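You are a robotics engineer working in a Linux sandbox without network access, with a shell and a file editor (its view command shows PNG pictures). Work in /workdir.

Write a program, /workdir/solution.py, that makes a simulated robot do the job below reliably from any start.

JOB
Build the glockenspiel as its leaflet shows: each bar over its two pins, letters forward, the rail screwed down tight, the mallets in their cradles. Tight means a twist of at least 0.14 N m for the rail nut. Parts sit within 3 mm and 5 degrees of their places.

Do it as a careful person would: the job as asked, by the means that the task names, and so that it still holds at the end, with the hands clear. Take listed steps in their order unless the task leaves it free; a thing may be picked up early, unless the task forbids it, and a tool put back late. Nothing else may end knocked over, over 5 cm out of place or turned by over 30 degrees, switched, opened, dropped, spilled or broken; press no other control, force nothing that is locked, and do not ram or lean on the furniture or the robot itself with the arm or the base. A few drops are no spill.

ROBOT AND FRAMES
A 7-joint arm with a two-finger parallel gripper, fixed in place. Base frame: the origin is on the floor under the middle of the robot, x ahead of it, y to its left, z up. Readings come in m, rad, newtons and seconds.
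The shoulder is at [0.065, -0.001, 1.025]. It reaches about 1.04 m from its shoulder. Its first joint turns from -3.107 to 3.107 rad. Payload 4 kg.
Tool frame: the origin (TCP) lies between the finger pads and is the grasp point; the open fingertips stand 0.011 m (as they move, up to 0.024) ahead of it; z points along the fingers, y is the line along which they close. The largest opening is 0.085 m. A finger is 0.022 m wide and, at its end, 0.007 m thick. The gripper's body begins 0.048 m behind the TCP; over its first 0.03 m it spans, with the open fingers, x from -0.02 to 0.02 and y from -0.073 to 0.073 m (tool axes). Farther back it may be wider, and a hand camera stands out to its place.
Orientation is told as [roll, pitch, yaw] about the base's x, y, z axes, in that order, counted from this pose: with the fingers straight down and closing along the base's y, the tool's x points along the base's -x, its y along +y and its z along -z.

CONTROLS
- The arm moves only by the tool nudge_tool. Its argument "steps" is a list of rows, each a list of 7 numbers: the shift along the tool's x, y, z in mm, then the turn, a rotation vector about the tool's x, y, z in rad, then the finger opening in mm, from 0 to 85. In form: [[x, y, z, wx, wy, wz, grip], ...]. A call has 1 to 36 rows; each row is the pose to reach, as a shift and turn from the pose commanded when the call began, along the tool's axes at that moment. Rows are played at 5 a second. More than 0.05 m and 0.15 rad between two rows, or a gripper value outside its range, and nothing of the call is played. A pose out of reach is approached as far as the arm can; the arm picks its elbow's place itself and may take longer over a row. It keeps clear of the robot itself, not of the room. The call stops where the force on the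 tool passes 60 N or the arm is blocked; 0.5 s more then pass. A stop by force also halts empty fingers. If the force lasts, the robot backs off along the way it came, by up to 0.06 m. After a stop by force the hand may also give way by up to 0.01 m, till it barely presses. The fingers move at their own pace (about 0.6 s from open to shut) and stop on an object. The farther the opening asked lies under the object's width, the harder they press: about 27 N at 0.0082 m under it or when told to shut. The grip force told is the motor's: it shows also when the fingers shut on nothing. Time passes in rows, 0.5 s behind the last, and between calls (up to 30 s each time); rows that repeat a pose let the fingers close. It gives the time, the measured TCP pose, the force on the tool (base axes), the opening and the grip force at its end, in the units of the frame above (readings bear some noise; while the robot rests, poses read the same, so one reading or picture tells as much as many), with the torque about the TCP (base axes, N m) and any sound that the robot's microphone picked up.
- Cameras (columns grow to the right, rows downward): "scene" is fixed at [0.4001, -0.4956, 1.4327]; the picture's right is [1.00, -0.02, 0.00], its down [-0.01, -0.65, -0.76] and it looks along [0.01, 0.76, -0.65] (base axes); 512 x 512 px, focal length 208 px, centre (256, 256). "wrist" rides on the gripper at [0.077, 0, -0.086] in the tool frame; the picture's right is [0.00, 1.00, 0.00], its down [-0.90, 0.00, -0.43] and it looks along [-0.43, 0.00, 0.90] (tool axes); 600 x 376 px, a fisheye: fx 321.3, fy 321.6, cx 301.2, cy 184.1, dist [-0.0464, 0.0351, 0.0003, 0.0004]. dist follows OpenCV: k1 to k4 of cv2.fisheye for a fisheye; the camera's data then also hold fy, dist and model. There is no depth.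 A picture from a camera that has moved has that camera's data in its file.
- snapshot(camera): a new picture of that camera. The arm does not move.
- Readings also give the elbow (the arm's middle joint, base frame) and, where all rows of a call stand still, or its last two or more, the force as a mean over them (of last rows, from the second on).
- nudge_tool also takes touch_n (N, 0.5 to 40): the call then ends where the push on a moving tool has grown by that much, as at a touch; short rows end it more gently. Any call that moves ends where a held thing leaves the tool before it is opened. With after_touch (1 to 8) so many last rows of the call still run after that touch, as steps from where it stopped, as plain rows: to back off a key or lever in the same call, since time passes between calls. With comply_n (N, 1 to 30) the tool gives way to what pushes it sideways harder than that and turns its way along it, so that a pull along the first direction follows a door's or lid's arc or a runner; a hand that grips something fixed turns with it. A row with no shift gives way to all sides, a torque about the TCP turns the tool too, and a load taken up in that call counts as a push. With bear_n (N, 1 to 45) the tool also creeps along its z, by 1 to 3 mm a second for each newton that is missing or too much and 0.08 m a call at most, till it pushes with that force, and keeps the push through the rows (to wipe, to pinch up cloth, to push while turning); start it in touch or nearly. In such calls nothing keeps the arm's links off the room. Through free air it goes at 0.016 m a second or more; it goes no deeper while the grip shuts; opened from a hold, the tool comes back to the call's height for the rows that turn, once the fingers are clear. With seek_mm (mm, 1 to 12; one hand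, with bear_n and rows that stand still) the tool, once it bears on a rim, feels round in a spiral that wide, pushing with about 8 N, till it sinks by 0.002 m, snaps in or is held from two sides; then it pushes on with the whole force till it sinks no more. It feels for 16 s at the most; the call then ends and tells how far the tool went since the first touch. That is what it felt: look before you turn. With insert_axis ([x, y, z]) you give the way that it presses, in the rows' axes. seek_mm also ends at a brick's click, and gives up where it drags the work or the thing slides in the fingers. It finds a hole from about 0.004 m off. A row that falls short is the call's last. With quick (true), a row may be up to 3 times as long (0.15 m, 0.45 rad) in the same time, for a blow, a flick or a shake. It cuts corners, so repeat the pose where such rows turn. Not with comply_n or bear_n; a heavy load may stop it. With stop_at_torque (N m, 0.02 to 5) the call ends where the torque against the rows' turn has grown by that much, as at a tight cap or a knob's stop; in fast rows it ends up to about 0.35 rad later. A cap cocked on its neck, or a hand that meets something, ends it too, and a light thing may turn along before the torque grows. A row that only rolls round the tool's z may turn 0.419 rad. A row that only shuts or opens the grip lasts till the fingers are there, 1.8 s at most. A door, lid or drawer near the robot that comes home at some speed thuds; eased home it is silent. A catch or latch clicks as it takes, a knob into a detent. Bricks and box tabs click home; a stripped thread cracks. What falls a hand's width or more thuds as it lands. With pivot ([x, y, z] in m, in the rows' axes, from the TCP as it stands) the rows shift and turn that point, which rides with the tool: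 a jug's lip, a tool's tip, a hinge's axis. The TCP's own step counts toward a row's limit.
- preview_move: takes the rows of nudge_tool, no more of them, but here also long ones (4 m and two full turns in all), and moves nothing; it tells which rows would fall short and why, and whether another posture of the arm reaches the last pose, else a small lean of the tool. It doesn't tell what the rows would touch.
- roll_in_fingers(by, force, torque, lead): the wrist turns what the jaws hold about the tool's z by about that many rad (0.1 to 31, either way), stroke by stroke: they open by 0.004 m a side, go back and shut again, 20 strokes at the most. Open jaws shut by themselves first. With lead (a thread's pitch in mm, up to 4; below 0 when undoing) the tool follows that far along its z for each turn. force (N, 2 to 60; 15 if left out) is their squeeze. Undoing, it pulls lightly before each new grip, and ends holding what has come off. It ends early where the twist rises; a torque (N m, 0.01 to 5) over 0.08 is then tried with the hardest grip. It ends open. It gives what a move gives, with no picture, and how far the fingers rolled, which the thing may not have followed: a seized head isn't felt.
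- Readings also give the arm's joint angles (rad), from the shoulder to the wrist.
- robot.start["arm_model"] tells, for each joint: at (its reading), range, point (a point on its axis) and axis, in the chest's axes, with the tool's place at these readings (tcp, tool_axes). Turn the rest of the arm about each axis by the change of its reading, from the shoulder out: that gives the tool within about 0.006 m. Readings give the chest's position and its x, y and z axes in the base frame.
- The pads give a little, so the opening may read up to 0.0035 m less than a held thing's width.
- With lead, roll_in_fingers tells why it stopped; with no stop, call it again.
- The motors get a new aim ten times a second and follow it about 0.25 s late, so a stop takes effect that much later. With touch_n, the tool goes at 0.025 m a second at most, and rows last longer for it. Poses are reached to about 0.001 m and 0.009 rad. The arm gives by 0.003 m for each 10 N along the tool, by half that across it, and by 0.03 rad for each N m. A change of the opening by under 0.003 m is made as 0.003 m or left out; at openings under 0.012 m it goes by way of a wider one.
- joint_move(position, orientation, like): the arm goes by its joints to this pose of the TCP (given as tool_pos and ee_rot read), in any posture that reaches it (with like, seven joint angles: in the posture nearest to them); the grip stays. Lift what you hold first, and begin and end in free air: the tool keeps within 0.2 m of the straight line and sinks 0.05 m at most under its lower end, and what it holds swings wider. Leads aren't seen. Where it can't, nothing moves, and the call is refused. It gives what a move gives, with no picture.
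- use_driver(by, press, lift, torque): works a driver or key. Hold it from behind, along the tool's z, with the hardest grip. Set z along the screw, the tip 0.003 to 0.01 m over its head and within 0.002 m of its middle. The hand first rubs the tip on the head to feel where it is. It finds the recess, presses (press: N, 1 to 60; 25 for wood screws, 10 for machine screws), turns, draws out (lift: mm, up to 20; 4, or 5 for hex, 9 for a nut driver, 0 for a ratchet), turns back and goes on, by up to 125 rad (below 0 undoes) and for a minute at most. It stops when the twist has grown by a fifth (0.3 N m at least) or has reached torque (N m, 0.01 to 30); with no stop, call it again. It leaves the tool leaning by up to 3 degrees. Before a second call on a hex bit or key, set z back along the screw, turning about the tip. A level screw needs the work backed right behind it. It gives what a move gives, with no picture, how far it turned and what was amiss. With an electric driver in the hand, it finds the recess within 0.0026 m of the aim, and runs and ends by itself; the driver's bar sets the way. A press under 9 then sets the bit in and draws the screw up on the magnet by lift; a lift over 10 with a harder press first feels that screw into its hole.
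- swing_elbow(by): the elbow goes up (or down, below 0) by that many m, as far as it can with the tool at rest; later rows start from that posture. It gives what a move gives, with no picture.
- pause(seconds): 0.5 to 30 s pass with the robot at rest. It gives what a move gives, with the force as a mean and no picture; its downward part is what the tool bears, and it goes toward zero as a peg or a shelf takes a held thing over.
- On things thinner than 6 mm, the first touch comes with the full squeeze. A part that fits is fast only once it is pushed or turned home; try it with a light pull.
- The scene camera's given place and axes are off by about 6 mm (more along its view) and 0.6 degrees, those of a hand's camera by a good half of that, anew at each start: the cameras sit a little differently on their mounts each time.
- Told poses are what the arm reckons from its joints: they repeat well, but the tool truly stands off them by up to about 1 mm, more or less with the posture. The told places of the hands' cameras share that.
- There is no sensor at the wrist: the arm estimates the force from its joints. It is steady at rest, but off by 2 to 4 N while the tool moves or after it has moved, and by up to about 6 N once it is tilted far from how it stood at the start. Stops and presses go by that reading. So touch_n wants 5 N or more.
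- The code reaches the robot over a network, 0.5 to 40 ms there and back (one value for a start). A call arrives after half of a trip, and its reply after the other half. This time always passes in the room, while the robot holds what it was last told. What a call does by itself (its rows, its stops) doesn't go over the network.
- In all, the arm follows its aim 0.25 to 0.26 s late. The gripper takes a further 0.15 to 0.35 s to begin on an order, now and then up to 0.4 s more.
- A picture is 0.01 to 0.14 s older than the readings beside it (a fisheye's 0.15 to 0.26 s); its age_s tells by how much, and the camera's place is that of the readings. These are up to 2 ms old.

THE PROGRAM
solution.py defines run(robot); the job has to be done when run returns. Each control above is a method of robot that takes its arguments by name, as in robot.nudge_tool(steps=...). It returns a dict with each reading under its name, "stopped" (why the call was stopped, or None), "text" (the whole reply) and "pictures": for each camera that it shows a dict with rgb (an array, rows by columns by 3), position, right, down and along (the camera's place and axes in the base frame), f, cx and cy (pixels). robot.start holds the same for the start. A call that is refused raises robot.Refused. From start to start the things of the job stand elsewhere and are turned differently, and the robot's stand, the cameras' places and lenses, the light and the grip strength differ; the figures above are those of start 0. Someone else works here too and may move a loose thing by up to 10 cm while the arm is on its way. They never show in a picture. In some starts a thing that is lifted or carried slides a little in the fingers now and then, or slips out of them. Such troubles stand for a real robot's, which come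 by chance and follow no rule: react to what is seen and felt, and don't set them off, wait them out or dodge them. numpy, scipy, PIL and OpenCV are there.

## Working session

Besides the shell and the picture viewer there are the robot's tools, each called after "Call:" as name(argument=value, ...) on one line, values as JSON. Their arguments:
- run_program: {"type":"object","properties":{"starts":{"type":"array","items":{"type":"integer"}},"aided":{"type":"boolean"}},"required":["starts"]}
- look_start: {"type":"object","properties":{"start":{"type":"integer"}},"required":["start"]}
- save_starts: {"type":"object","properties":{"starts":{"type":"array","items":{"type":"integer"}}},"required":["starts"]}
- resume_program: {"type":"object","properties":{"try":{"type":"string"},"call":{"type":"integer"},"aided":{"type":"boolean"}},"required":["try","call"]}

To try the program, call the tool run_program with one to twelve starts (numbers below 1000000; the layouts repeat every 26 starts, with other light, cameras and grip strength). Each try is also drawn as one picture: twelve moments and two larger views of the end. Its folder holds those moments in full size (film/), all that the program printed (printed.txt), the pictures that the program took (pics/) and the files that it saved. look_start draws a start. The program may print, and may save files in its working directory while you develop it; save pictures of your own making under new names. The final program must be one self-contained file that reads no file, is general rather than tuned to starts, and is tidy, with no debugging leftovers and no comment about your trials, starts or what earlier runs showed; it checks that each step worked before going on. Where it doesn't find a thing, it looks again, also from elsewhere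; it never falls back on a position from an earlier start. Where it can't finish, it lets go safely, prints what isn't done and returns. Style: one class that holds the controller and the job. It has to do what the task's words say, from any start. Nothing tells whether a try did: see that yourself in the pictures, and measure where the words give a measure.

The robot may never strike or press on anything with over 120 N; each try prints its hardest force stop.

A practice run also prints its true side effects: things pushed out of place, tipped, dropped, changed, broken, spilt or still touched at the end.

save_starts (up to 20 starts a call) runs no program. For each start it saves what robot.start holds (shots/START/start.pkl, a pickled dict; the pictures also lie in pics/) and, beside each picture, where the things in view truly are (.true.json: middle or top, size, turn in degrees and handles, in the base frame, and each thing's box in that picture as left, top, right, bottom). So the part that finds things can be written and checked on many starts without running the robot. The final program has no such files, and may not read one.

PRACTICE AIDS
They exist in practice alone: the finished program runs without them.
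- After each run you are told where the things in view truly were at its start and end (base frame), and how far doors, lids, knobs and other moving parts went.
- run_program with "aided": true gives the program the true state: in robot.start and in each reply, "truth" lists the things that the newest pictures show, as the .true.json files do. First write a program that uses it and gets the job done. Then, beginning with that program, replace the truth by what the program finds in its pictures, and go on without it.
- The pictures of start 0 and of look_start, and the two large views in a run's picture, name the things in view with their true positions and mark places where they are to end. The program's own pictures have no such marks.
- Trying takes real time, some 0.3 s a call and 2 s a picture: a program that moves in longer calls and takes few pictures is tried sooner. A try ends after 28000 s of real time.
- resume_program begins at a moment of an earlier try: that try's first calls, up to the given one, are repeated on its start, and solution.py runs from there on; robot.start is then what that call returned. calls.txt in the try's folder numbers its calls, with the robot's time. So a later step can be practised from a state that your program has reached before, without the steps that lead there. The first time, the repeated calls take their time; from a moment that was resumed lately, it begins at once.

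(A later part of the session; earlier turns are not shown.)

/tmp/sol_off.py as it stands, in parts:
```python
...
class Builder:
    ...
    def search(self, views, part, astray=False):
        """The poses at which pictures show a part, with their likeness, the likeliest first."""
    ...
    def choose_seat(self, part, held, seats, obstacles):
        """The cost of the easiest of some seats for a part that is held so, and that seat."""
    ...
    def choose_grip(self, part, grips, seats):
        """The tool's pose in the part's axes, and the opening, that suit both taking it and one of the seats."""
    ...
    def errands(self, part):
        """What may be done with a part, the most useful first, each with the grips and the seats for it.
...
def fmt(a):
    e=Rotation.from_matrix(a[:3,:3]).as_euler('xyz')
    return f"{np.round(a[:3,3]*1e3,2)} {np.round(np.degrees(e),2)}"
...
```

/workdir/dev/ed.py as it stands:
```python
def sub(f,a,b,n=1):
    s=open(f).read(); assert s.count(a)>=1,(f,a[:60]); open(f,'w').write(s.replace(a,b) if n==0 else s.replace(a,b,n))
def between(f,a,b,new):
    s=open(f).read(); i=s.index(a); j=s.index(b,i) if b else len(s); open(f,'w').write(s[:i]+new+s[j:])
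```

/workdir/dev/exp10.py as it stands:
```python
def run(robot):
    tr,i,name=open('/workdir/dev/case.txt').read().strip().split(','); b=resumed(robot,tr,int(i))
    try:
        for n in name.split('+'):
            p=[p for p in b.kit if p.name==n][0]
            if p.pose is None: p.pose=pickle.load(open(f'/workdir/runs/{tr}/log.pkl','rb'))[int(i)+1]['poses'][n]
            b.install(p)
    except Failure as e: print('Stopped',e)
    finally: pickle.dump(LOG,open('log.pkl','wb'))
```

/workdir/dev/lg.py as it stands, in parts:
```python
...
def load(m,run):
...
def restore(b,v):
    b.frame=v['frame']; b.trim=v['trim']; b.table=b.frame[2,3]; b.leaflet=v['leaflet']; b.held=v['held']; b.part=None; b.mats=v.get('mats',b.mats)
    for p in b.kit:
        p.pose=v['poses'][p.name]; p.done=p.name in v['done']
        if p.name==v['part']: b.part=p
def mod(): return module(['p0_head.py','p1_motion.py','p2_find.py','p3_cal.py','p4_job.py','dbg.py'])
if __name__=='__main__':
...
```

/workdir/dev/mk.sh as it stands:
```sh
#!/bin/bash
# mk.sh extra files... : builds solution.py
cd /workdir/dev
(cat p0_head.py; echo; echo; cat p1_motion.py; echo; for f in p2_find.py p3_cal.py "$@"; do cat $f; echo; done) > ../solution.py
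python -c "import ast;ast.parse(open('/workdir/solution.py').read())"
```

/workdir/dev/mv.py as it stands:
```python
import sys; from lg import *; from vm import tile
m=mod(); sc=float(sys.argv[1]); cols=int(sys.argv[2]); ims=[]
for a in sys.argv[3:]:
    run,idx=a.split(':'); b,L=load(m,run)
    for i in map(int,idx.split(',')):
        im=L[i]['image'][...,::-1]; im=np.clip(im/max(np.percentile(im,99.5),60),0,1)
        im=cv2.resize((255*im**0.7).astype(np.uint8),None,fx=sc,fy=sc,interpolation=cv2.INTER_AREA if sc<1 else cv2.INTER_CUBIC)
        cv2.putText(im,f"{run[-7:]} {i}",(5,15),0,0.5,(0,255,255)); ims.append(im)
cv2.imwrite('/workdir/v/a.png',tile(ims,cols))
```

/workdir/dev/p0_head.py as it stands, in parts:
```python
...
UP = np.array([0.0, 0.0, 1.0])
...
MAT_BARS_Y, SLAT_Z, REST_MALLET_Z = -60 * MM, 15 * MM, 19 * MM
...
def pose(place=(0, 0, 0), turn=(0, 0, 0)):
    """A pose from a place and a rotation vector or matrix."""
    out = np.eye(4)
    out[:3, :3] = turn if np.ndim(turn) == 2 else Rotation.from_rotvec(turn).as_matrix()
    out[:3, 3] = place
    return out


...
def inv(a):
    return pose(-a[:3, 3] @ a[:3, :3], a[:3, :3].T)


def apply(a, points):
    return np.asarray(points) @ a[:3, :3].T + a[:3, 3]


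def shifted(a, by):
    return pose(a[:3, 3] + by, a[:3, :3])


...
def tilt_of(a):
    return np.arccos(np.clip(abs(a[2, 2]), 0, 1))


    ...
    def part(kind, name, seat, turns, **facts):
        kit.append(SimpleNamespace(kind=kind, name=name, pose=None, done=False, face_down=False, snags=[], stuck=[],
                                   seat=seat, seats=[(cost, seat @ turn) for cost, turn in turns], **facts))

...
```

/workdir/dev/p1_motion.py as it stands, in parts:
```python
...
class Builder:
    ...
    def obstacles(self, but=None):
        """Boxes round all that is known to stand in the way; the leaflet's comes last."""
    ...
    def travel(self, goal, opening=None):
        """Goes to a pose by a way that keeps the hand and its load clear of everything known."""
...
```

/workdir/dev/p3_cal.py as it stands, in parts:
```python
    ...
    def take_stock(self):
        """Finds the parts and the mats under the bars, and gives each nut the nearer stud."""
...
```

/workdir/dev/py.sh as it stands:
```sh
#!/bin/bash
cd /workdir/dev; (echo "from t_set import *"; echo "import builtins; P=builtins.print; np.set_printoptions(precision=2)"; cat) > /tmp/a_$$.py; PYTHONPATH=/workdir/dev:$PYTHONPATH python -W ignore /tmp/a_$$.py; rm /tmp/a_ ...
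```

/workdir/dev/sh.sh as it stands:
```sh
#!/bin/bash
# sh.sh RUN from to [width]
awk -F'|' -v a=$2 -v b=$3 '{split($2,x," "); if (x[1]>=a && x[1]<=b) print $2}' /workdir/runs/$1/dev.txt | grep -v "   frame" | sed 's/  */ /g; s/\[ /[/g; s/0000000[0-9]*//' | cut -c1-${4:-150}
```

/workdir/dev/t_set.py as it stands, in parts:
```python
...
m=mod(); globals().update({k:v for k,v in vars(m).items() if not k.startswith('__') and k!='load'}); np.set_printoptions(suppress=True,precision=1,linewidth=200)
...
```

```bash
cd /workdir/dev && cat >> t_set.py <<'E'
def dry(b):
    def mv(*c,**k): b.aim=c[-1]; b.n=len(c)
    b.move=mv; b.__class__=type('Dry',(m.Builder,),{'tool':property(lambda s:s.aim)})
def stocked(pat='0[2-9][0-9]*'):
    seen=set()
    for run in [os.path.basename(r) for r in sorted(glob.glob('/workdir/runs/'+pat))[::-1] if os.path.exists(r+'/log.pkl')]:
        s=int(run.split('start')[-1])%26
        if s in seen: continue
        try: b,L=load(m,run)
        except Exception: continue
        ia=[i for i,v in enumerate(L) if v['tags'][0]=='approach']
        if not ia or L[0]['tags'][0]!='find_frame' or any(L[ia[0]]['poses'][p.name] is None for p in b.kit[:8]): continue
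        seen.add(s); restore(b,L[ia[0]]); dry(b); yield run,b,L
E
cat > t_flip.txt <<'E'
for run,b,L in stocked():
    out=run; t=time.time()
    for p in (b.kit[0],b.kit[7]):
        p.face_down=True; keep=p.pose
        (er,grips,stands),(_,_,spots)=b.errands(p)
        c,sp=min(spots,key=lambda e:e[0],default=(np.inf,None))
        if c==np.inf: out+=' | none'; continue
        p.pose=b.frame@sp; w=b.choose_grip(p,grips,stands)
        if w:
            c,st=b.choose_seat(p,inv(w[0]),stands,b.obstacles(p)); out+=f" | lay {sp[0,3]*1e3:.0f} lean {tilt_of(w[0]):.1f} stand {st[0,3]*1e3:.0f} {np.arcsin(abs(st[2,0])):.1f} c{c:.1f}"
            b.aim=shifted(p.pose@w[0],0.02*UP); b.part=p; b.held=inv(w[0])
            try: b.travel(shifted(b.frame@st@w[0],0.02*UP)); out+=f' way{b.n}'
            except Setback as e: out+=' NOWAY'
            b.part=None
        else: out+=' | --'
        p.pose=keep
    P(out,round(time.time()-t))
E
./py.sh < t_flip.txt; grep -n "snapshot" ../runs/032_start25/calls.txt | sed -n '62,68p' | cut -c1-80;  grep -n "snapshot" ../runs/032_start19/calls.txt | sed -n '51,55p' | cut -c1-80; ./sh.sh 032_start25 50 70 120
```

```text
032_start6 | lay -284 lean 0.8 stand -237 1.2 c6.8 way3 | lay -284 lean 0.8 stand -250 1.2 c6.8 way3 3
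032_start4 | lay 331 lean 0.8 stand 336 1.2 c6.8 way2 | lay 331 lean 0.8 stand 364 1.2 c6.8 way3 2
032_start25 | lay 317 lean 0.7 stand 365 1.3 c7.3 way3 | lay 320 lean 0.9 stand 347 1.2 c6.7 way5 3
032_start24 | lay 291 lean 0.7 stand -324 1.2 c6.9 way3 | lay 331 lean 0.8 stand -310 1.2 c6.8 way3 3
032_start19 | lay 302 lean 0.7 stand -281 1.2 c6.8 way4 | lay 302 lean 0.7 stand -295 1.2 c6.8 way4 4
032_start0 | lay 273 lean 0.8 stand 358 1.2 c6.8 way5 | lay 314 lean 0.8 stand 349 1.3 c7.1 way5 4
026_start7 | lay 308 lean 0.6 stand -263 1.2 c6.9 way4 | lay 346 lean 0.7 stand -277 1.2 c6.8 way4 4
026_start3 | lay 318 lean 0.8 stand 331 1.3 c7.1 way5 | lay 318 lean 0.9 stand 350 1.2 c6.7 way5 3
023_start9 | lay -336 lean 0.9 stand -290 1.2 c6.6 way3 | lay -296 lean 0.8 stand -264 1.2 c6.7 way3 3
023_start8 | lay 262 lean 0.7 stand -239 1.2 c6.9 way3 | lay 302 lean 0.7 stand -291 1.2 c6.9 way3 3
023_start10 | lay -328 lean 0.7 stand -241 1.2 c6.9 way3 | lay -288 lean 0.8 stand -255 1.2 c6.8 way3 2
023_start1 | lay -314 lean 0.8 stand -322 1.2 c6.8 way3 | lay 264 lean 0.8 stand -347 1.2 c6.8 way3 3
022_start5 | lay -286 lean 0.7 stand -334 1.2 c6.9 way3 | lay 351 lean 0.8 stand -360 1.2 c6.8 way3 3
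022_start2 | lay 308 lean 0.7 stand 315 1.2 c6.9 way3 | lay 267 lean 0.8 stand -254 1.2 c6.7 way4 3
162:162 247.9 s snapshot
164:164 251.2 s snapshot
166:166 255.6 s snapshot
168:168 257.8 s snapshot
170:170 261.7 s snapshot
176:176 270.9 s snapshot
178:178 272.6 s snapshot
148:148 225.3 s snapshot
157:157 237.3 s snapshot
159:159 241.5 s snapshot
161:161 244.2 s snapshot
163:163 248.0 s snapshot
50 hold [0.6 0.33 3.61] [-0.14 -3.25 0.42] 0.91 1
51 hold [-0.74 -0.29 -2.98] [-0.09 2.88 -0.41] 0.96 1
52 hold [-0.34 0.03 -0.36] [0.09 0.04 -0.01] 0.99 1
52 sink 0.1 [0.22 -0.75 5.87] [-0.24 0.14 0.17] 
53 sits green bar 1 [0.45 -0.53 0.78] [0.05 -0.84 0.05] 0.95
54 teal bar seen [294.99 -79.98 17.5 ] [0. -0. 102.82] 1.0 tool [295.75 -78.81 70.8 ] [-179.89 0.23 103. ] 0.038
54 gripped 0.0249 20.9 [-0.65 0.49 0.6 ] [-0.17 0.29 -0.23] -0.5
54 The teal bar: the arm stopped on its way: stopped in row 8: the held thing left the tool; the commanded pose is now t
57 teal bar examined [184.11 -45.46 2.5 ] [0. -0. 93.14] [0.04 0.87 0.85]
60 teal bar examined [184.28 -45.39 2.5 ] [0. -0. 93.14] [0.81]
60 slides [(0.3, False, [1.0, -21.0]), (1.2, True, [14.0, 16.0]), (1.2, True, [1.0, -21.0]), (1.2, True, [21.0, 1.0]), (
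60 The teal bar: there was no room for the fingers.
64 teal bar examined [185.23 -62.33 2.5 ] [-0. -0. 92.94] [0.82]
65 teal bar seen [185.16 -62.58 2.5 ] [-0. -0. 92.84] 1.0 tool [187.68 -115.2 56.4 ] [-179.89 0.11 92.89] 0.038
65 gripped 0.0249 20.5 [-0.19 0.03 -0.19] [-0.11 -0.11 -0.05] 0.2
66 hold [-0.27 0.03 -2.15] [0.12 2.04 -0.07] 0.99 1
67 hold [-0.05 -0.02 -0.12] [0.03 0.07 -0.01] 1.0 1
67 sink 0.2 [-0.49 -0.04 5.69] [0.07 0.28 -0.01] 
68 sits teal bar 1 [-0.63 -0.65 1.75] [-0.06 -1.55 0.11] 1.0
69 blue bar seen [-224.46 -125.76 17.5 ] [0. -0. 88.77] 0.99 tool [-224.89 -125.93 70.9 ] [-179.89 -0.17 89.04] 0.038
69 gripped 0.0252 21.0 [0.03 0.2 -0.31] [0. 0.11 0.24] 0.2
70 hold [-0.04 0.04 0.11] [0.03 -0.28 -0.13] 0.86 1
```

```bash
cd /workdir/dev && cat > rs.sh <<'E'
#!/bin/bash
# rs.sh RUN view parts [extra files]: prepares a resume experiment and prints the call number
cd /workdir/dev; echo "$1,$2,$3" > case.txt; ./mk.sh p4_job.py dbg.py $4 exp10.py; grep snapshot ../runs/$1/calls.txt | sed -n "$(($2+1))p"
E
chmod +x rs.sh; ./rs.sh 032_start25 55 "teal bar"
```

```text
144 210.2 s snapshot
```

Call:
resume_program(try="032_start25", call=144, aided=true)

```text
start 25: the program ran to its end; ended at 407 s after 103 calls; force stops 0; side effects: none; picture: runs/033_start25/film.png
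truly, at the start (base frame, m): glockenspiel frame middle [0.561, 0.363, 0.756], turned -47.0 degrees; tone bar middle [0.281, 0.48, 0.742], turned -48.0 degrees; tone bar middle [0.79, 0.035, 0.742], turned -34.0 degrees; tone bar middle [0.661, 0.122, 0.742], turned -34.0 degrees; tone bar middle [0.211, 0.558, 0.742], turned -48.0 degrees; tone bar middle [0.704, 0.093, 0.742], turned -34.0 degrees; tone bar middle [0.316, 0.442, 0.742], turned -48.0 degrees; tone bar middle [0.747, 0.064, 0.742], turned -34.0 degrees; tone bar middle [0.246, 0.519, 0.742], turned -48.0 degrees; keeper rail middle [0.433, 0.268, 0.729], turned -38.0 degrees; mallet middle [0.4, 0.618, 0.744], turned -48.0 degrees; mallet middle [0.829, 0.227, 0.744], turned -34.0 degrees; rail nut middle [0.312, 0.615, 0.736], turned 21.0 degrees; rail nut middle [0.89, 0.294, 0.731], turned 89.0 degrees; parts rest middle [0.308, 0.54, 0.738], turned -48.0 degrees
truly, at the end (base frame, m): glockenspiel frame middle [0.561, 0.363, 0.756], turned -47.0 degrees; tone bar middle [0.506, 0.461, 0.759], turned -46.0 degrees; tone bar middle [0.529, 0.439, 0.759], turned -47.0 degrees; tone bar middle [0.552, 0.418, 0.759], turned -47.0 degrees; tone bar middle [0.574, 0.396, 0.759], turned -47.0 degrees; tone bar middle [0.596, 0.375, 0.759], turned -47.0 degrees; tone bar middle [0.316, 0.442, 0.742], turned -48.0 degrees; tone bar middle [0.747, 0.064, 0.742], turned -34.0 degrees; tone bar middle [0.246, 0.519, 0.742], turned -48.0 degrees; keeper rail middle [0.433, 0.268, 0.729], turned -38.0 degrees; mallet middle [0.4, 0.618, 0.744], turned -48.0 degrees; mallet middle [0.829, 0.226, 0.744], turned -34.0 degrees; rail nut middle [0.312, 0.615, 0.736], turned 21.0 degrees; rail nut middle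 [0.89, 0.294, 0.731], turned 89.0 degrees; glockenspiel leaflet middle [0.753, 0.533, 0.858], turned -45.0 degrees; parts rest middle [0.759, 0.129, 0.738], turned -34.0 degrees
truly, parts that move: c six piano key turns from 0 (shut) to 3 (open) degrees: -0 at the start, -0 to -0 on the way, -0 at the end
```

```bash
cd /workdir/dev && ./sh.sh 033_start25 -1 70 170; ./py.sh <<'E'
b,L=load(m,'033_start25'); P([(i,v['tags'][0][:4],v['t']) for i,v in enumerate(L)])
E
```

```text
0 teal bar seen put [170.73 -28.31 58.7 ] [0. -0. 99.33] 0.32 tool [169. -29.46 112.8 ] [-179.77 0. 97.04] 0.038
0 The teal bar: it is not where it was.
3 teal bar examined [184.24 -45.55 2.5 ] [0. -0. 93.14] [0.05 0.88 0.88]
6 teal bar examined [184.12 -45.51 2.51] [0. -0. 93.17] [0.82]
6 slides [(0.4, False, [1.0, -21.0]), (1.2, True, [1.0, -21.0]), (1.2, True, [16.0, -14.0]), (1.2, False, [-7.0, 121.0])]
6 The teal bar: there was no room for the fingers.
10 teal bar examined [184.57 -62.94 2.51] [-0. -0. 92.95] [0.82]
11 teal bar seen lay_down [184.85 -63.2 2.51] [-0. -0. 92.82] 1.0 tool [187.65 -115.55 56. ] [-180. -0.11 92.95] 0.038
11 gripped 0.0252 20.0 [0.24 -0.06 -0.3 ] [-0. 0.11 -0.13] -0.1
11 The teal bar: the arm stopped on its way: stopped in row 7: the held thing left the tool; the commanded pose is now the measured one.
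15 teal bar examined [200.84 -41.21 7.11] [-8.44 -2.63 85.2 ] [0.04 0.87 0.87]
18 teal bar examined [200.6 -41.37 6.45] [-7.84 -2.52 85.14] [0.88]
19 teal bar seen lay_down [200.67 -41.63 6.45] [-7.85 -2.51 85.21] 1.0 tool [197.39 -42.08 62. ] [171.81 -11. 86.59] 0.038
19 gripped 0.0249 20.8 [0.02 -0.26 -0.28] [0.2 0.01 -0.16] 0.0
19 laid t 323.5 tool [281.38 9.33 31.3 ] [179.77 -8.59 -1.37] F [2.5, 0.0, 3.5] T [-0.11, 0.3, -0.12] w 0.0249 20.6 []
23 teal bar examined [281.97 9.01 7.5 ] [-0. 0. -1.45] [0.97]
24 teal bar seen tip_over [282.17 8.74 7.5 ] [0. -0. 178.66] 1.0 tool [221.17 10.45 61.4 ] [179.54 -45.89 -1.04] 0.038
24 gripped 0.0249 21.0 [-0.23 -0.42 -0.21] [0.08 0.23 0.13] -0.1
24 laid t 365.1 tool [305.8 62.08 112.3 ] [179.31 65.72 177.85] F [2.3, -2.4, 1.4] T [0.11, 0.44, -0.16] w 0.0249 20.6 []
28 teal bar examined [300.27 61.75 7.5 ] [0. -0. 178.16] [0.22 0.96 0.96]
29 teal bar seen put [300.4 62.39 7.5 ] [-0. 0. -1.83] 0.97 tool [258.26 62.82 63.1 ] [-179.83 -17.3 -1.81] 0.03
29 gripped 0.0249 20.7 [0.01 -0.39 -0.41] [-0.16 0.11 -0.07] 0.0
30 hold [-0.6 -0.36 -0.15] [0.09 0.35 -0.41] 0.99 1
31 hold [0. 0.02 -0.02] [0.05 -0.13 -0.04] 1.0 1
31 sink -0.2 [0.32 0.13 5.76] [-0.07 -0.25 0.31] 
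32 sits teal bar 1 [0.5 0.19 0.69] [0.02 -0.03 0.19] 0.97
[(0, 'appr', 212.9), (1, 'look', 216.5), (2, 'look', 220.7), (3, 'look', 223.5), (4, 'look', 228.6), (5, 'look', 233.0), (6, 'look', 236.2), (7, 'look', 256.7), (8, 'look', 260.4), (9, 'look', 265.0), (10, 'look', 267.2), (11, 'appr', 271.5), (12, 'look', 284.6), (13, 'look', 288.5), (14, 'look', 292.5), (15, 'look', 295.4), (16, 'look', 299.5), (17, 'look', 304.2), (18, 'look', 307.4), (19, 'appr', 310.7), (20, 'look', 330.6), (21, 'look', 334.3), (22, 'look', 337.1), (23, 'look', 340.3), (24, 'appr', 345.8), (25, 'look', 372.6), (26, 'look', 376.6), (27, 'look', 379.5), (28, 'look', 382.7), (29, 'appr', 388.6), (30, 'aim_', 400.0), (31, 'aim_', 401.6), (32, 'inst', 407.2)]
```

View /workdir/runs/033_start25/film.png

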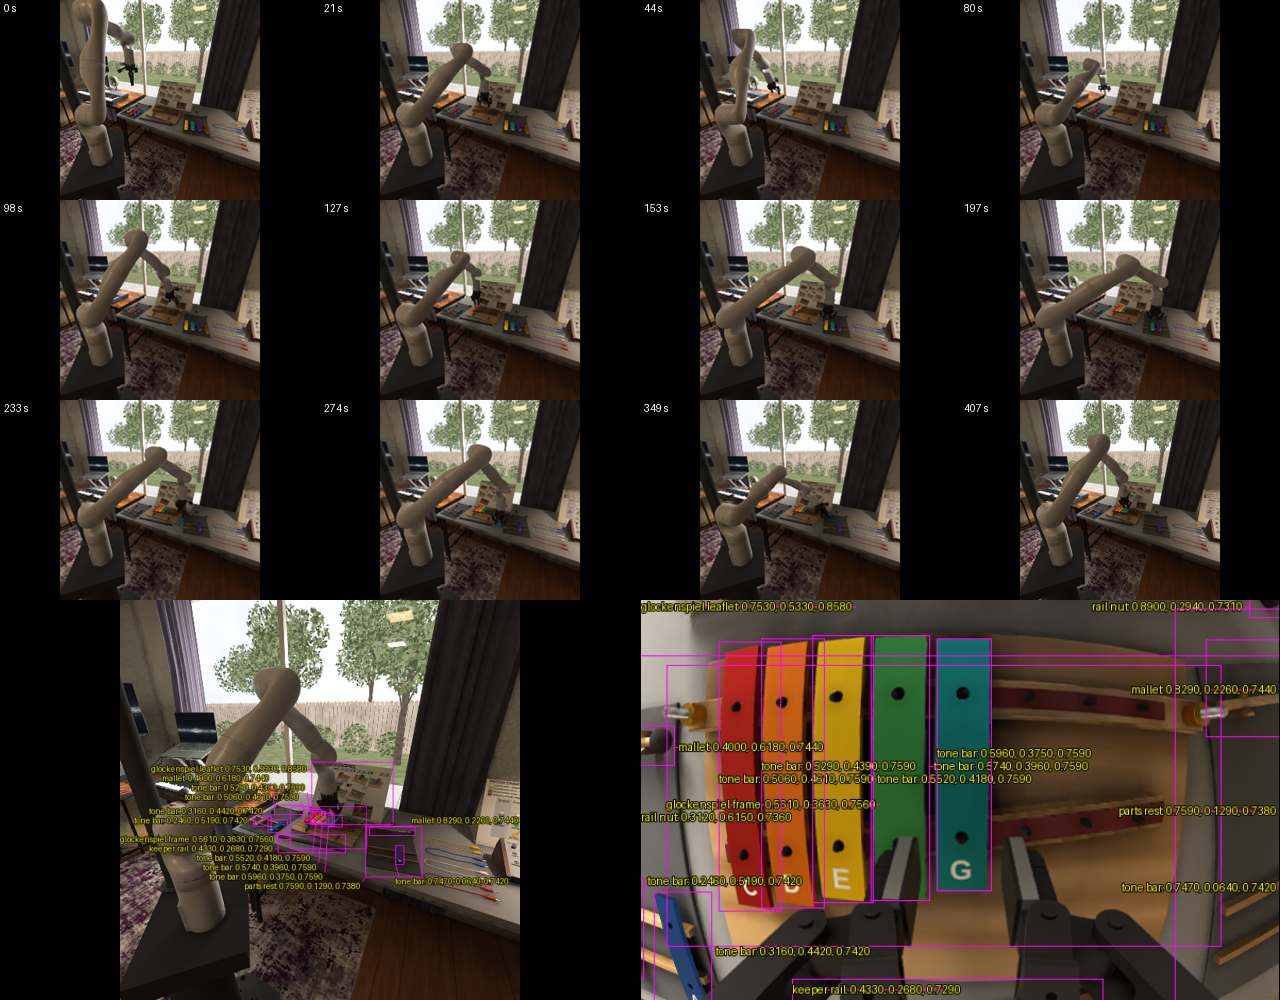

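```bash
cd /workdir/dev && ./mk.sh p4_job.py dbg.py
```

```text
(no output)
```

Call:
run_program(starts=[0,19,6,11,12,13], aided=true)

```text
start 0: the program crashed; ended at 46 s after 35 calls; force stops 0; side effects: none; picture: runs/034_start0/film.png
truly, at the start (base frame, m): glockenspiel frame middle [0.569, 0.305, 0.756], turned -45.0 degrees; tone bar middle [0.301, 0.427, 0.742], turned -46.0 degrees; tone bar middle [0.763, -0.037, 0.742], turned -41.0 degrees; tone bar middle [0.645, 0.065, 0.742], turned -41.0 degrees; tone bar middle [0.229, 0.502, 0.742], turned -46.0 degrees; tone bar middle [0.684, 0.031, 0.742], turned -41.0 degrees; tone bar middle [0.337, 0.389, 0.742], turned -46.0 degrees; tone bar middle [0.724, -0.003, 0.742], turned -41.0 degrees; tone bar middle [0.265, 0.465, 0.742], turned -46.0 degrees; keeper rail middle [0.43, 0.184, 0.729], turned -48.0 degrees; mallet middle [0.416, 0.568, 0.744], turned -46.0 degrees; mallet middle [0.825, 0.148, 0.744], turned -41.0 degrees; rail nut middle [0.323, 0.537, 0.736], turned -44.0 degrees; c six piano key middle [0.086, 0.676, 0.794], turned to -0.0 degrees (shut 0.0, open 3.0); b five piano key middle [0.064, 0.684, 0.794], turned to -0.0 degrees (shut 0.0, open 3.0); a five piano key middle [0.047, 0.702, 0.794], turned to -0.0 degrees (shut 0.0, open 3.0)
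truly, at the end (base frame, m): glockenspiel frame middle [0.569, 0.305, 0.756], turned -45.0 degrees; tone bar middle [0.301, 0.427, 0.742], turned -46.0 degrees; tone bar middle [0.763, -0.037, 0.742], turned -41.0 degrees; tone bar middle [0.645, 0.065, 0.742], turned -41.0 degrees; tone bar middle [0.229, 0.502, 0.742], turned -46.0 degrees; tone bar middle [0.684, 0.031, 0.742], turned -41.0 degrees; tone bar middle [0.337, 0.389, 0.742], turned -46.0 degrees; tone bar middle [0.724, -0.003, 0.742], turned -41.0 degrees; tone bar middle [0.265, 0.465, 0.742], turned -46.0 degrees; keeper rail middle [0.43, 0.184, 0.729], turned -48.0 degrees; mallet middle [0.416, 0.568, 0.744], turned -46.0 degrees; mallet middle [0.825, 0.148, 0.744], turned -41.0 degrees; rail nut middle [0.323, 0.537, 0.736], turned -44.0 degrees; parts rest middle [0.327, 0.487, 0.738], turned -46.0 degrees; glockenspiel leaflet middle [0.751, 0.436, 0.858], turned -45.0 degrees
truly, parts that move: c six piano key turns from 0 (shut) to 3 (open) degrees: -0 at the start, -0 to -0 on the way, -0 at the end; b five piano key turns from 0 (shut) to 3 (open) degrees: -0 at the start, -0 to -0 on the way, -0 at the end; a five piano key turns from 0 (shut) to 3 (open) degrees: -0 at the start, -0 to -0 on the way, -0 at the end; a sharp five piano key turns from 0 (shut) to 3 (open) degrees: -0 at the start, -0 to -0 on the way, -0 at the end
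left ['red bar', 'orange bar', 'yellow bar', 'green bar', 'teal bar', 'blue bar', 'purple bar', 'pink bar', 'rail', 'left nut', 'right nut', 'rear mallet', 'front mallet']
Traceback (most recent call last):
  File "solution.py", line 1504, in run
    try: B[0].build()
         ~~~~~~~~~~^^
  File "solution.py", line 1452, in build
    self.prepare()
    ~~~~~~~~~~~~^^
  File "solution.py", line 1440, in prepare
    return self.take_stock()
           ~~~~~~~~~~~~~~~^^
  File "solution.py", line 912, in take_stock
    self.note(showing, part, self.level(showing, part, place, 5 * MM))
                             ~~~~~~~~~~^^^^^^^^^^^^^^^^^^^^^^^^^^^^^^
  File "solution.py", line 944, in level
    rests = [max(floors, default=0) + part.half[2]] + [part.rest] * (part.rest > SLAT_Z)
                                                      ~~~~~~~~~~~~^~~~~~~~~~~~~~~~~~~~~~
TypeError: can't multiply sequence by non-int of type 'numpy.bool'

start 19: the program crashed; ended at 47 s after 35 calls; force stops 0; side effects: none; picture: runs/034_start19/film.png
truly, at the start (base frame, m): glockenspiel frame middle [0.559, 0.28, 0.756], turned -45.0 degrees; tone bar middle [0.29, 0.402, 0.742], turned -41.0 degrees; tone bar middle [0.731, -0.059, 0.742], turned -45.0 degrees; tone bar middle [0.62, 0.05, 0.742], turned -45.0 degrees; tone bar middle [0.211, 0.469, 0.742], turned -41.0 degrees; tone bar middle [0.657, 0.014, 0.742], turned -45.0 degrees; tone bar middle [0.329, 0.368, 0.742], turned -41.0 degrees; tone bar middle [0.694, -0.023, 0.742], turned -45.0 degrees; tone bar middle [0.25, 0.436, 0.742], turned -41.0 degrees; keeper rail middle [0.421, 0.079, 0.729], turned 136.0 degrees; mallet middle [0.391, 0.553, 0.744], turned -41.0 degrees; mallet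 middle [0.805, 0.121, 0.744], turned -45.0 degrees; rail nut middle [0.396, 0.148, 0.731], turned -91.0 degrees; rail nut middle [0.873, 0.211, 0.731], turned -42.0 degrees; parts rest middle [0.309, 0.464, 0.738], turned -41.0 degrees; glockenspiel leaflet middle [0.744, 0.421, 0.858], turned -43.0 degrees
truly, at the end (base frame, m): glockenspiel frame middle [0.559, 0.28, 0.756], turned -45.0 degrees; tone bar middle [0.29, 0.402, 0.742], turned -41.0 degrees; tone bar middle [0.731, -0.059, 0.742], turned -45.0 degrees; tone bar middle [0.62, 0.05, 0.742], turned -45.0 degrees; tone bar middle [0.211, 0.469, 0.742], turned -41.0 degrees; tone bar middle [0.657, 0.014, 0.742], turned -45.0 degrees; tone bar middle [0.329, 0.368, 0.742], turned -41.0 degrees; tone bar middle [0.694, -0.023, 0.742], turned -45.0 degrees; tone bar middle [0.25, 0.436, 0.742], turned -41.0 degrees; keeper rail middle [0.421, 0.079, 0.729], turned 136.0 degrees; mallet middle [0.391, 0.553, 0.744], turned -41.0 degrees; mallet middle [0.805, 0.121, 0.744], turned -45.0 degrees; rail nut middle [0.396, 0.148, 0.731], turned -91.0 degrees; rail nut middle [0.873, 0.211, 0.731], turned -42.0 degrees; parts rest middle [0.309, 0.464, 0.738], turned -41.0 degrees; glockenspiel leaflet middle [0.744, 0.421, 0.858], turned -43.0 degrees
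truly, parts that move: a sharp five piano key turns from 0 (shut) to 3 (open) degrees: -0 at the start, -0 to -0 on the way, -0 at the end; b five piano key turns from 0 (shut) to 3 (open) degrees: -0 at the start, -0 to -0 on the way, -0 at the end; c six piano key turns from 0 (shut) to 3 (open) degrees: -0 at the start, -0 to -0 on the way, -0 at the end
left ['red bar', 'orange bar', 'yellow bar', 'green bar', 'teal bar', 'blue bar', 'purple bar', 'pink bar', 'rail', 'left nut', 'right nut', 'rear mallet', 'front mallet']
Traceback (most recent call last):
  File "solution.py", line 1504, in run
    try: B[0].build()
         ~~~~~~~~~~^^
  File "solution.py", line 1452, in build
    self.prepare()
    ~~~~~~~~~~~~^^
  File "solution.py", line 1440, in prepare
    return self.take_stock()
           ~~~~~~~~~~~~~~~^^
  File "solution.py", line 912, in take_stock
    self.note(showing, part, self.level(showing, part, place, 5 * MM))
                             ~~~~~~~~~~^^^^^^^^^^^^^^^^^^^^^^^^^^^^^^
  File "solution.py", line 944, in level
    rests = [max(floors, default=0) + part.half[2]] + [part.rest] * (part.rest > SLAT_Z)
                                                      ~~~~~~~~~~~~^~~~~~~~~~~~~~~~~~~~~~
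TypeError: can't multiply sequence by non-int of type 'numpy.bool'

start 6: the program crashed; ended at 50 s after 35 calls; force stops 0; side effects: none; picture: runs/034_start6/film.png
truly, at the start (base frame, m): glockenspiel frame middle [0.538, 0.343, 0.756], turned -47.0 degrees; tone bar middle [0.26, 0.459, 0.742], turned -46.0 degrees; tone bar middle [0.759, -0.005, 0.742], turned -39.0 degrees; tone bar middle [0.638, 0.092, 0.742], turned -39.0 degrees; tone bar middle [0.187, 0.534, 0.742], turned -46.0 degrees; tone bar middle [0.678, 0.06, 0.742], turned -39.0 degrees; tone bar middle [0.296, 0.422, 0.742], turned -46.0 degrees; tone bar middle [0.719, 0.027, 0.742], turned -39.0 degrees; tone bar middle [0.223, 0.496, 0.742], turned -46.0 degrees; keeper rail middle [0.416, 0.204, 0.729], turned 127.0 degrees; mallet middle [0.373, 0.601, 0.744], turned -46.0 degrees; mallet middle [0.814, 0.182, 0.744], turned -39.0 degrees; rail nut middle [0.459, 0.649, 0.731], turned 75.0 degrees; rail nut middle [0.726, 0.188, 0.736], turned -121.0 degrees; parts rest middle [0.736, 0.09, 0.738], turned -39.0 degrees; patch lead middle [0.793, -0.143, 0.728]
truly, at the end (base frame, m): glockenspiel frame middle [0.538, 0.343, 0.756], turned -47.0 degrees; tone bar middle [0.26, 0.459, 0.742], turned -46.0 degrees; tone bar middle [0.759, -0.005, 0.742], turned -39.0 degrees; tone bar middle [0.638, 0.092, 0.742], turned -39.0 degrees; tone bar middle [0.187, 0.534, 0.742], turned -46.0 degrees; tone bar middle [0.678, 0.06, 0.742], turned -39.0 degrees; tone bar middle [0.296, 0.422, 0.742], turned -46.0 degrees; tone bar middle [0.719, 0.027, 0.742], turned -39.0 degrees; tone bar middle [0.223, 0.496, 0.742], turned -46.0 degrees; keeper rail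 middle [0.416, 0.204, 0.729], turned 127.0 degrees; mallet middle [0.373, 0.601, 0.744], turned -46.0 degrees; mallet middle [0.814, 0.182, 0.744], turned -39.0 degrees; rail nut middle [0.459, 0.649, 0.731], turned 75.0 degrees; rail nut middle [0.726, 0.188, 0.736], turned -121.0 degrees; parts rest middle [0.284, 0.52, 0.738], turned -46.0 degrees
truly, parts that move: c six piano key turns from 0 (shut) to 3 (open) degrees: -0 at the start, -0 to -0 on the way, -0 at the end
left ['red bar', 'orange bar', 'yellow bar', 'green bar', 'teal bar', 'blue bar', 'purple bar', 'pink bar', 'rail', 'left nut', 'right nut', 'rear mallet', 'front mallet']
Traceback (most recent call last):
  File "solution.py", line 1504, in run
    try: B[0].build()
         ~~~~~~~~~~^^
  File "solution.py", line 1452, in build
    self.prepare()
    ~~~~~~~~~~~~^^
  File "solution.py", line 1440, in prepare
    return self.take_stock()
           ~~~~~~~~~~~~~~~^^
  File "solution.py", line 912, in take_stock
    self.note(showing, part, self.level(showing, part, place, 5 * MM))
                             ~~~~~~~~~~^^^^^^^^^^^^^^^^^^^^^^^^^^^^^^
  File "solution.py", line 944, in level
    rests = [max(floors, default=0) + part.half[2]] + [part.rest] * (part.rest > SLAT_Z)
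                                                      ~~~~~~~~~~~~^~~~~~~~~~~~~~~~~~~~~~
TypeError: can't multiply sequence by non-int of type 'numpy.bool'

start 11: the program crashed; ended at 111 s after 75 calls; force stops 0; side effects: none; picture: runs/034_start11/film.png
truly, at the start (base frame, m): glockenspiel frame middle [0.589, 0.305, 0.756], turned -47.0 degrees; tone bar middle [0.314, 0.43, 0.742], turned -45.0 degrees; tone bar middle [0.785, -0.053, 0.742], turned -46.0 degrees; tone bar middle [0.677, 0.059, 0.742], turned -46.0 degrees; tone bar middle [0.24, 0.503, 0.742], turned -45.0 degrees; tone bar middle [0.713, 0.022, 0.742], turned -46.0 degrees; tone bar middle [0.351, 0.393, 0.742], turned -45.0 degrees; tone bar middle [0.749, -0.015, 0.742], turned -46.0 degrees; tone bar middle [0.277, 0.467, 0.742], turned -45.0 degrees; keeper rail middle [0.487, 0.155, 0.729], turned -54.0 degrees; mallet middle [0.425, 0.574, 0.744], turned -45.0 degrees; mallet middle [0.863, 0.126, 0.744], turned -46.0 degrees; rail nut middle [0.18, 0.402, 0.731], turned 14.0 degrees; rail nut middle [0.878, 0.221, 0.731], turned 93.0 degrees; c six piano key middle [0.086, 0.676, 0.794], turned to -0.0 degrees (shut 0.0, open 3.0); b five piano key middle [0.064, 0.684, 0.794], turned to -0.0 degrees (shut 0.0, open 3.0)
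truly, at the end (base frame, m): glockenspiel frame middle [0.589, 0.305, 0.756], turned -47.0 degrees; tone bar middle [0.314, 0.43, 0.742], turned -45.0 degrees; tone bar middle [0.785, -0.053, 0.742], turned -46.0 degrees; tone bar middle [0.677, 0.059, 0.742], turned -46.0 degrees; tone bar middle [0.24, 0.503, 0.742], turned -45.0 degrees; tone bar middle [0.713, 0.022, 0.742], turned -46.0 degrees; tone bar middle [0.351, 0.393, 0.742], turned -45.0 degrees; tone bar middle [0.749, -0.015, 0.742], turned -46.0 degrees; tone bar middle [0.277, 0.467, 0.742], turned -45.0 degrees; keeper rail middle [0.487, 0.155, 0.729], turned -54.0 degrees; mallet middle [0.425, 0.574, 0.744], turned -45.0 degrees; mallet middle [0.863, 0.126, 0.744], turned -46.0 degrees; rail nut middle [0.18, 0.402, 0.731], turned 14.0 degrees; rail nut middle [0.878, 0.221, 0.731], turned 93.0 degrees; parts rest middle [0.338, 0.491, 0.738], turned -45.0 degrees
truly, parts that move: c six piano key turns from 0 (shut) to 3 (open) degrees: -0 at the start, -0 to -0 on the way, -0 at the end; b five piano key turns from 0 (shut) to 3 (open) degrees: -0 at the start, -0 to -0 on the way, -0 at the end
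left ['red bar', 'orange bar', 'yellow bar', 'green bar', 'teal bar', 'blue bar', 'purple bar', 'pink bar', 'rail', 'left nut', 'right nut', 'rear mallet', 'front mallet']
Traceback (most recent call last):
  File "solution.py", line 1504, in run
    try: B[0].build()
         ~~~~~~~~~~^^
  File "solution.py", line 1452, in build
    self.prepare()
    ~~~~~~~~~~~~^^
  File "solution.py", line 1440, in prepare
    return self.take_stock()
           ~~~~~~~~~~~~~~~^^
  File "solution.py", line 912, in take_stock
    self.note(showing, part, self.level(showing, part, place, 5 * MM))
                             ~~~~~~~~~~^^^^^^^^^^^^^^^^^^^^^^^^^^^^^^
  File "solution.py", line 944, in level
    rests = [max(floors, default=0) + part.half[2]] + [part.rest] * (part.rest > SLAT_Z)
                                                      ~~~~~~~~~~~~^~~~~~~~~~~~~~~~~~~~~~
TypeError: can't multiply sequence by non-int of type 'numpy.bool'

start 12: the program crashed; ended at 51 s after 35 calls; force stops 0; side effects: none; picture: runs/034_start12/film.png
truly, at the start (base frame, m): glockenspiel frame middle [0.587, 0.164, 0.756], turned -43.0 degrees; tone bar middle [0.363, 0.321, 0.742], turned -45.0 degrees; tone bar middle [0.797, -0.16, 0.742], turned -47.0 degrees; tone bar middle [0.691, -0.046, 0.742], turned -47.0 degrees; tone bar middle [0.289, 0.395, 0.742], turned -45.0 degrees; tone bar middle [0.727, -0.084, 0.742], turned -47.0 degrees; tone bar middle [0.399, 0.285, 0.742], turned -45.0 degrees; tone bar middle [0.762, -0.122, 0.742], turned -47.0 degrees; tone bar middle [0.326, 0.358, 0.742], turned -45.0 degrees; keeper rail middle [0.482, 0.057, 0.729], turned -48.0 degrees; mallet middle [0.475, 0.465, 0.744], turned -45.0 degrees; mallet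 middle [0.88, 0.017, 0.744], turned -47.0 degrees; rail nut middle [0.536, 0.525, 0.731], turned 53.0 degrees; rail nut middle [0.888, -0.113, 0.735], turned 94.0 degrees
truly, at the end (base frame, m): glockenspiel frame middle [0.587, 0.164, 0.756], turned -43.0 degrees; tone bar middle [0.363, 0.321, 0.742], turned -45.0 degrees; tone bar middle [0.797, -0.16, 0.742], turned -47.0 degrees; tone bar middle [0.691, -0.046, 0.742], turned -47.0 degrees; tone bar middle [0.289, 0.395, 0.742], turned -45.0 degrees; tone bar middle [0.727, -0.084, 0.742], turned -47.0 degrees; tone bar middle [0.399, 0.285, 0.742], turned -45.0 degrees; tone bar middle [0.762, -0.122, 0.742], turned -47.0 degrees; tone bar middle [0.326, 0.358, 0.742], turned -45.0 degrees; keeper rail middle [0.482, 0.057, 0.729], turned -48.0 degrees; mallet middle [0.475, 0.465, 0.744], turned -45.0 degrees; mallet middle [0.88, 0.017, 0.744], turned -47.0 degrees; rail nut middle [0.536, 0.525, 0.731], turned 53.0 degrees; rail nut middle [0.888, -0.113, 0.735], turned 94.0 degrees; parts rest middle [0.387, 0.382, 0.738], turned -45.0 degrees
truly, parts that move: c six piano key turns from 0 (shut) to 3 (open) degrees: -0 at the start, -0 to -0 on the way, -0 at the end; a sharp five piano key turns from 0 (shut) to 3 (open) degrees: -0 at the start, -0 to -0 on the way, -0 at the end; b five piano key turns from 0 (shut) to 3 (open) degrees: -0 at the start, -0 to -0 on the way, -0 at the end
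left ['red bar', 'orange bar', 'yellow bar', 'green bar', 'teal bar', 'blue bar', 'purple bar', 'pink bar', 'rail', 'left nut', 'right nut', 'rear mallet', 'front mallet']
Traceback (most recent call last):
  File "solution.py", line 1504, in run
    try: B[0].build()
         ~~~~~~~~~~^^
  File "solution.py", line 1452, in build
    self.prepare()
    ~~~~~~~~~~~~^^
  File "solution.py", line 1440, in prepare
    return self.take_stock()
           ~~~~~~~~~~~~~~~^^
  File "solution.py", line 912, in take_stock
    self.note(showing, part, self.level(showing, part, place, 5 * MM))
                             ~~~~~~~~~~^^^^^^^^^^^^^^^^^^^^^^^^^^^^^^
  File "solution.py", line 944, in level
    rests = [max(floors, default=0) + part.half[2]] + [part.rest] * (part.rest > SLAT_Z)
                                                      ~~~~~~~~~~~~^~~~~~~~~~~~~~~~~~~~~~
TypeError: can't multiply sequence by non-int of type 'numpy.bool'

start 13: the program crashed; ended at 50 s after 35 calls; force stops 0; side effects: none; picture: runs/034_start13/film.png
truly, at the start (base frame, m): glockenspiel frame middle [0.581, 0.23, 0.756], turned -48.0 degrees; tone bar middle [0.31, 0.354, 0.742], turned -45.0 degrees; tone bar middle [0.778, -0.122, 0.742], turned -37.0 degrees; tone bar middle [0.653, -0.029, 0.742], turned -37.0 degrees; tone bar middle [0.237, 0.428, 0.742], turned -45.0 degrees; tone bar middle [0.694, -0.06, 0.742], turned -37.0 degrees; tone bar middle [0.347, 0.317, 0.742], turned -45.0 degrees; tone bar middle [0.736, -0.091, 0.742], turned -37.0 degrees; tone bar middle [0.274, 0.391, 0.742], turned -45.0 degrees; keeper rail middle [0.434, 0.083, 0.729], turned -50.0 degrees; mallet middle [0.422, 0.498, 0.744], turned -45.0 degrees; mallet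 middle [0.826, 0.067, 0.744], turned -37.0 degrees; rail nut middle [0.465, 0.549, 0.731], turned -92.0 degrees; rail nut middle [0.976, 0.057, 0.731], turned -172.0 degrees; parts rest middle [0.335, 0.415, 0.738], turned -45.0 degrees; glockenspiel leaflet middle [0.746, 0.396, 0.858], turned -46.0 degrees
truly, at the end (base frame, m): glockenspiel frame middle [0.581, 0.23, 0.756], turned -48.0 degrees; tone bar middle [0.31, 0.354, 0.742], turned -45.0 degrees; tone bar middle [0.778, -0.122, 0.742], turned -37.0 degrees; tone bar middle [0.653, -0.029, 0.742], turned -37.0 degrees; tone bar middle [0.237, 0.428, 0.742], turned -45.0 degrees; tone bar middle [0.694, -0.06, 0.742], turned -37.0 degrees; tone bar middle [0.347, 0.317, 0.742], turned -45.0 degrees; tone bar middle [0.736, -0.091, 0.742], turned -37.0 degrees; tone bar middle [0.274, 0.391, 0.742], turned -45.0 degrees; keeper rail middle [0.434, 0.083, 0.729], turned -50.0 degrees; mallet middle [0.422, 0.498, 0.744], turned -45.0 degrees; mallet middle [0.826, 0.067, 0.744], turned -37.0 degrees; rail nut middle [0.465, 0.549, 0.731], turned -92.0 degrees; parts rest middle [0.335, 0.415, 0.738], turned -45.0 degrees; glockenspiel leaflet middle [0.746, 0.396, 0.858], turned -46.0 degrees
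truly, parts that move: c six piano key turns from 0 (shut) to 3 (open) degrees: -0 at the start, -0 to -0 on the way, -0 at the end; a sharp five piano key turns from 0 (shut) to 3 (open) degrees: -0 at the start, -0 to -0 on the way, -0 at the end; b five piano key turns from 0 (shut) to 3 (open) degrees: -0 at the start, -0 to -0 on the way, -0 at the end
left ['red bar', 'orange bar', 'yellow bar', 'green bar', 'teal bar', 'blue bar', 'purple bar', 'pink bar', 'rail', 'left nut', 'right nut', 'rear mallet', 'front mallet']
Traceback (most recent call last):
  File "solution.py", line 1504, in run
    try: B[0].build()
         ~~~~~~~~~~^^
  File "solution.py", line 1452, in build
    self.prepare()
    ~~~~~~~~~~~~^^
  File "solution.py", line 1440, in prepare
    return self.take_stock()
           ~~~~~~~~~~~~~~~^^
  File "solution.py", line 912, in take_stock
    self.note(showing, part, self.level(showing, part, place, 5 * MM))
                             ~~~~~~~~~~^^^^^^^^^^^^^^^^^^^^^^^^^^^^^^
  File "solution.py", line 944, in level
    rests = [max(floors, default=0) + part.half[2]] + [part.rest] * (part.rest > SLAT_Z)
                                                      ~~~~~~~~~~~~^~~~~~~~~~~~~~~~~~~~~~
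TypeError: can't multiply sequence by non-int of type 'numpy.bool'
```

```bash
cd /workdir/dev && python - <<'E'
from ed import *
sub('p3_cal.py',"[part.rest] * (part.rest > SLAT_Z)","[part.rest] * (part.kind in ('bar', 'mallet'))")
E
cat > t_stock.txt <<'E'
import json
for run in sorted(os.path.basename(r) for r in glob.glob('/workdir/runs/'+os.environ['R'])):
    b,L=load(m,run); V=[v for v in L if 'take_stock' in v['tags']]; restore(b,V[-1]); b.mats=[]
    for p in b.kit: p.pose=None
    it=iter([V[k:k+10] for k in range(0,len(V),10)]+[[]]*3); b.survey=lambda *a: next(it); b.take_stock()
    T=[t for v in V for t in v['truth'] or []]; out=''
    for p in b.kit:
        if p.pose is None: out+=f' NO {p.name}'; continue
        if T:
            e=min((p.pose[:3,3]-np.array(t.get('centre',(9,9,9))) for t in T),key=np.linalg.norm)*1e3
            if np.abs(e).max()>2 or p.face_down: out+=f' {p.name} {e} {p.face_down}'
    P(run,len(V),len(L),V[0].get('balance'),out)
E
R='034*' ./py.sh < t_stock.txt; cat ../runs/034_start11/dev.txt
```

```text
034_start0 10 17 [0.98 1.03 1.  ]  rear mallet [-2.52  1.98  0.05] False front mallet [-2.04  2.22  0.05] False
034_start11 30 37 [1.   0.99 1.01]  rear mallet [-2.86  3.57  0.29] False front mallet [-3.14  3.88  0.28] False
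034_start12 10 17 [1.   0.99 1.  ]  yellow bar [-0.46  2.48  0.23] False teal bar [-1.2   2.51  0.22] False purple bar [-0.72  2.2   0.22] False left nut [-2.22  0.24 -0.28] False NO right nut rear mallet [-4.34  4.14 -0.28] False front mallet [-5.    3.57 -0.28] False
034_start13 10 17 [1.04 0.99 0.94]  rear mallet [-2.33  1.62  0.25] False front mallet [-21.94  25.61  16.25] False
034_start19 10 17 [0.96 1.02 1.08]  rear mallet [-3.06  2.71  0.44] False front mallet [-3.2   2.42  0.44] False
034_start6 10 17 [1.03 1.01 0.93]  rear mallet [-2.35  2.19  0.17] False front mallet [-2.11  3.19  0.17] False
```

```bash
cd /workdir/dev && ./py.sh <<'E'
for run,k in (('034_start11',8),('034_start12',10),('034_start13',12)):
    b,L=load(m,run); V=[v for v in L if 'take_stock' in v['tags']][:10]; restore(b,V[-1]); p=b.kit[k]
    for q in b.kit: q.pose=None
    P(run,[(round(float(a),2),m.fmt(inv(b.frame)@c)) for a,c in b.search(V,p)[:4]])
    P({(t['name'],tuple(np.round(apply(inv(b.frame),t['centre'])*1e3).tolist())) for v in V for t in v['truth'] if p.kind in t['name']})
E
python mv.py 1 2 034_start11:7,16 034_start12:8,9 034_start13:13,14
```

```text
034_start11 [(0.48, '[  39.53 -176.94    0.33] [ -0.53   1.22 173.64]'), (0.48, '[  39.52 -176.94    0.35] [ -0.53   1.21 173.64]'), (0.48, '[  39.52 -176.93    0.44] [ -0.44   1.18 173.64]'), (0.47, '[  39.52 -176.94    0.4 ] [ -0.55   1.19 173.64]')]
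{('rail nut', (259.0, 154.0, 6.0)), ('keeper rail', (41.0, -177.0, 4.0)), ('rail nut', (-349.0, -233.0, 6.0))}
034_start12 [(0.91, '[-284.9   225.75    7.08] [-0.    0.   43.35]'), (0.39, '[408.49   6.6   11.93] [ 0.    0.   43.35]'), (0.31, '[ 142.63 -162.01    3.02] [-0.    0.   43.35]')]
{('rail nut', (-283.0, 227.0, 6.0)), ('rail nut', (411.0, 5.0, 10.0))}
034_start13 [(0.9, '[282.3   71.32  19.42] [ 0.    0.12 11.54]'), (0.61, '[474.48 116.7   17.44] [  -0.01   -0.45 -165.15]'), (0.56, '[-310.21   62.63   21.42] [-0.    0.57  3.08]'), (0.55, '[-310.22   62.63   21.46] [-0.    0.56  3.08]')]
{('mallet', (-306.0, 61.0, 19.0)), ('mallet', (285.0, 72.0, 19.0))}
```

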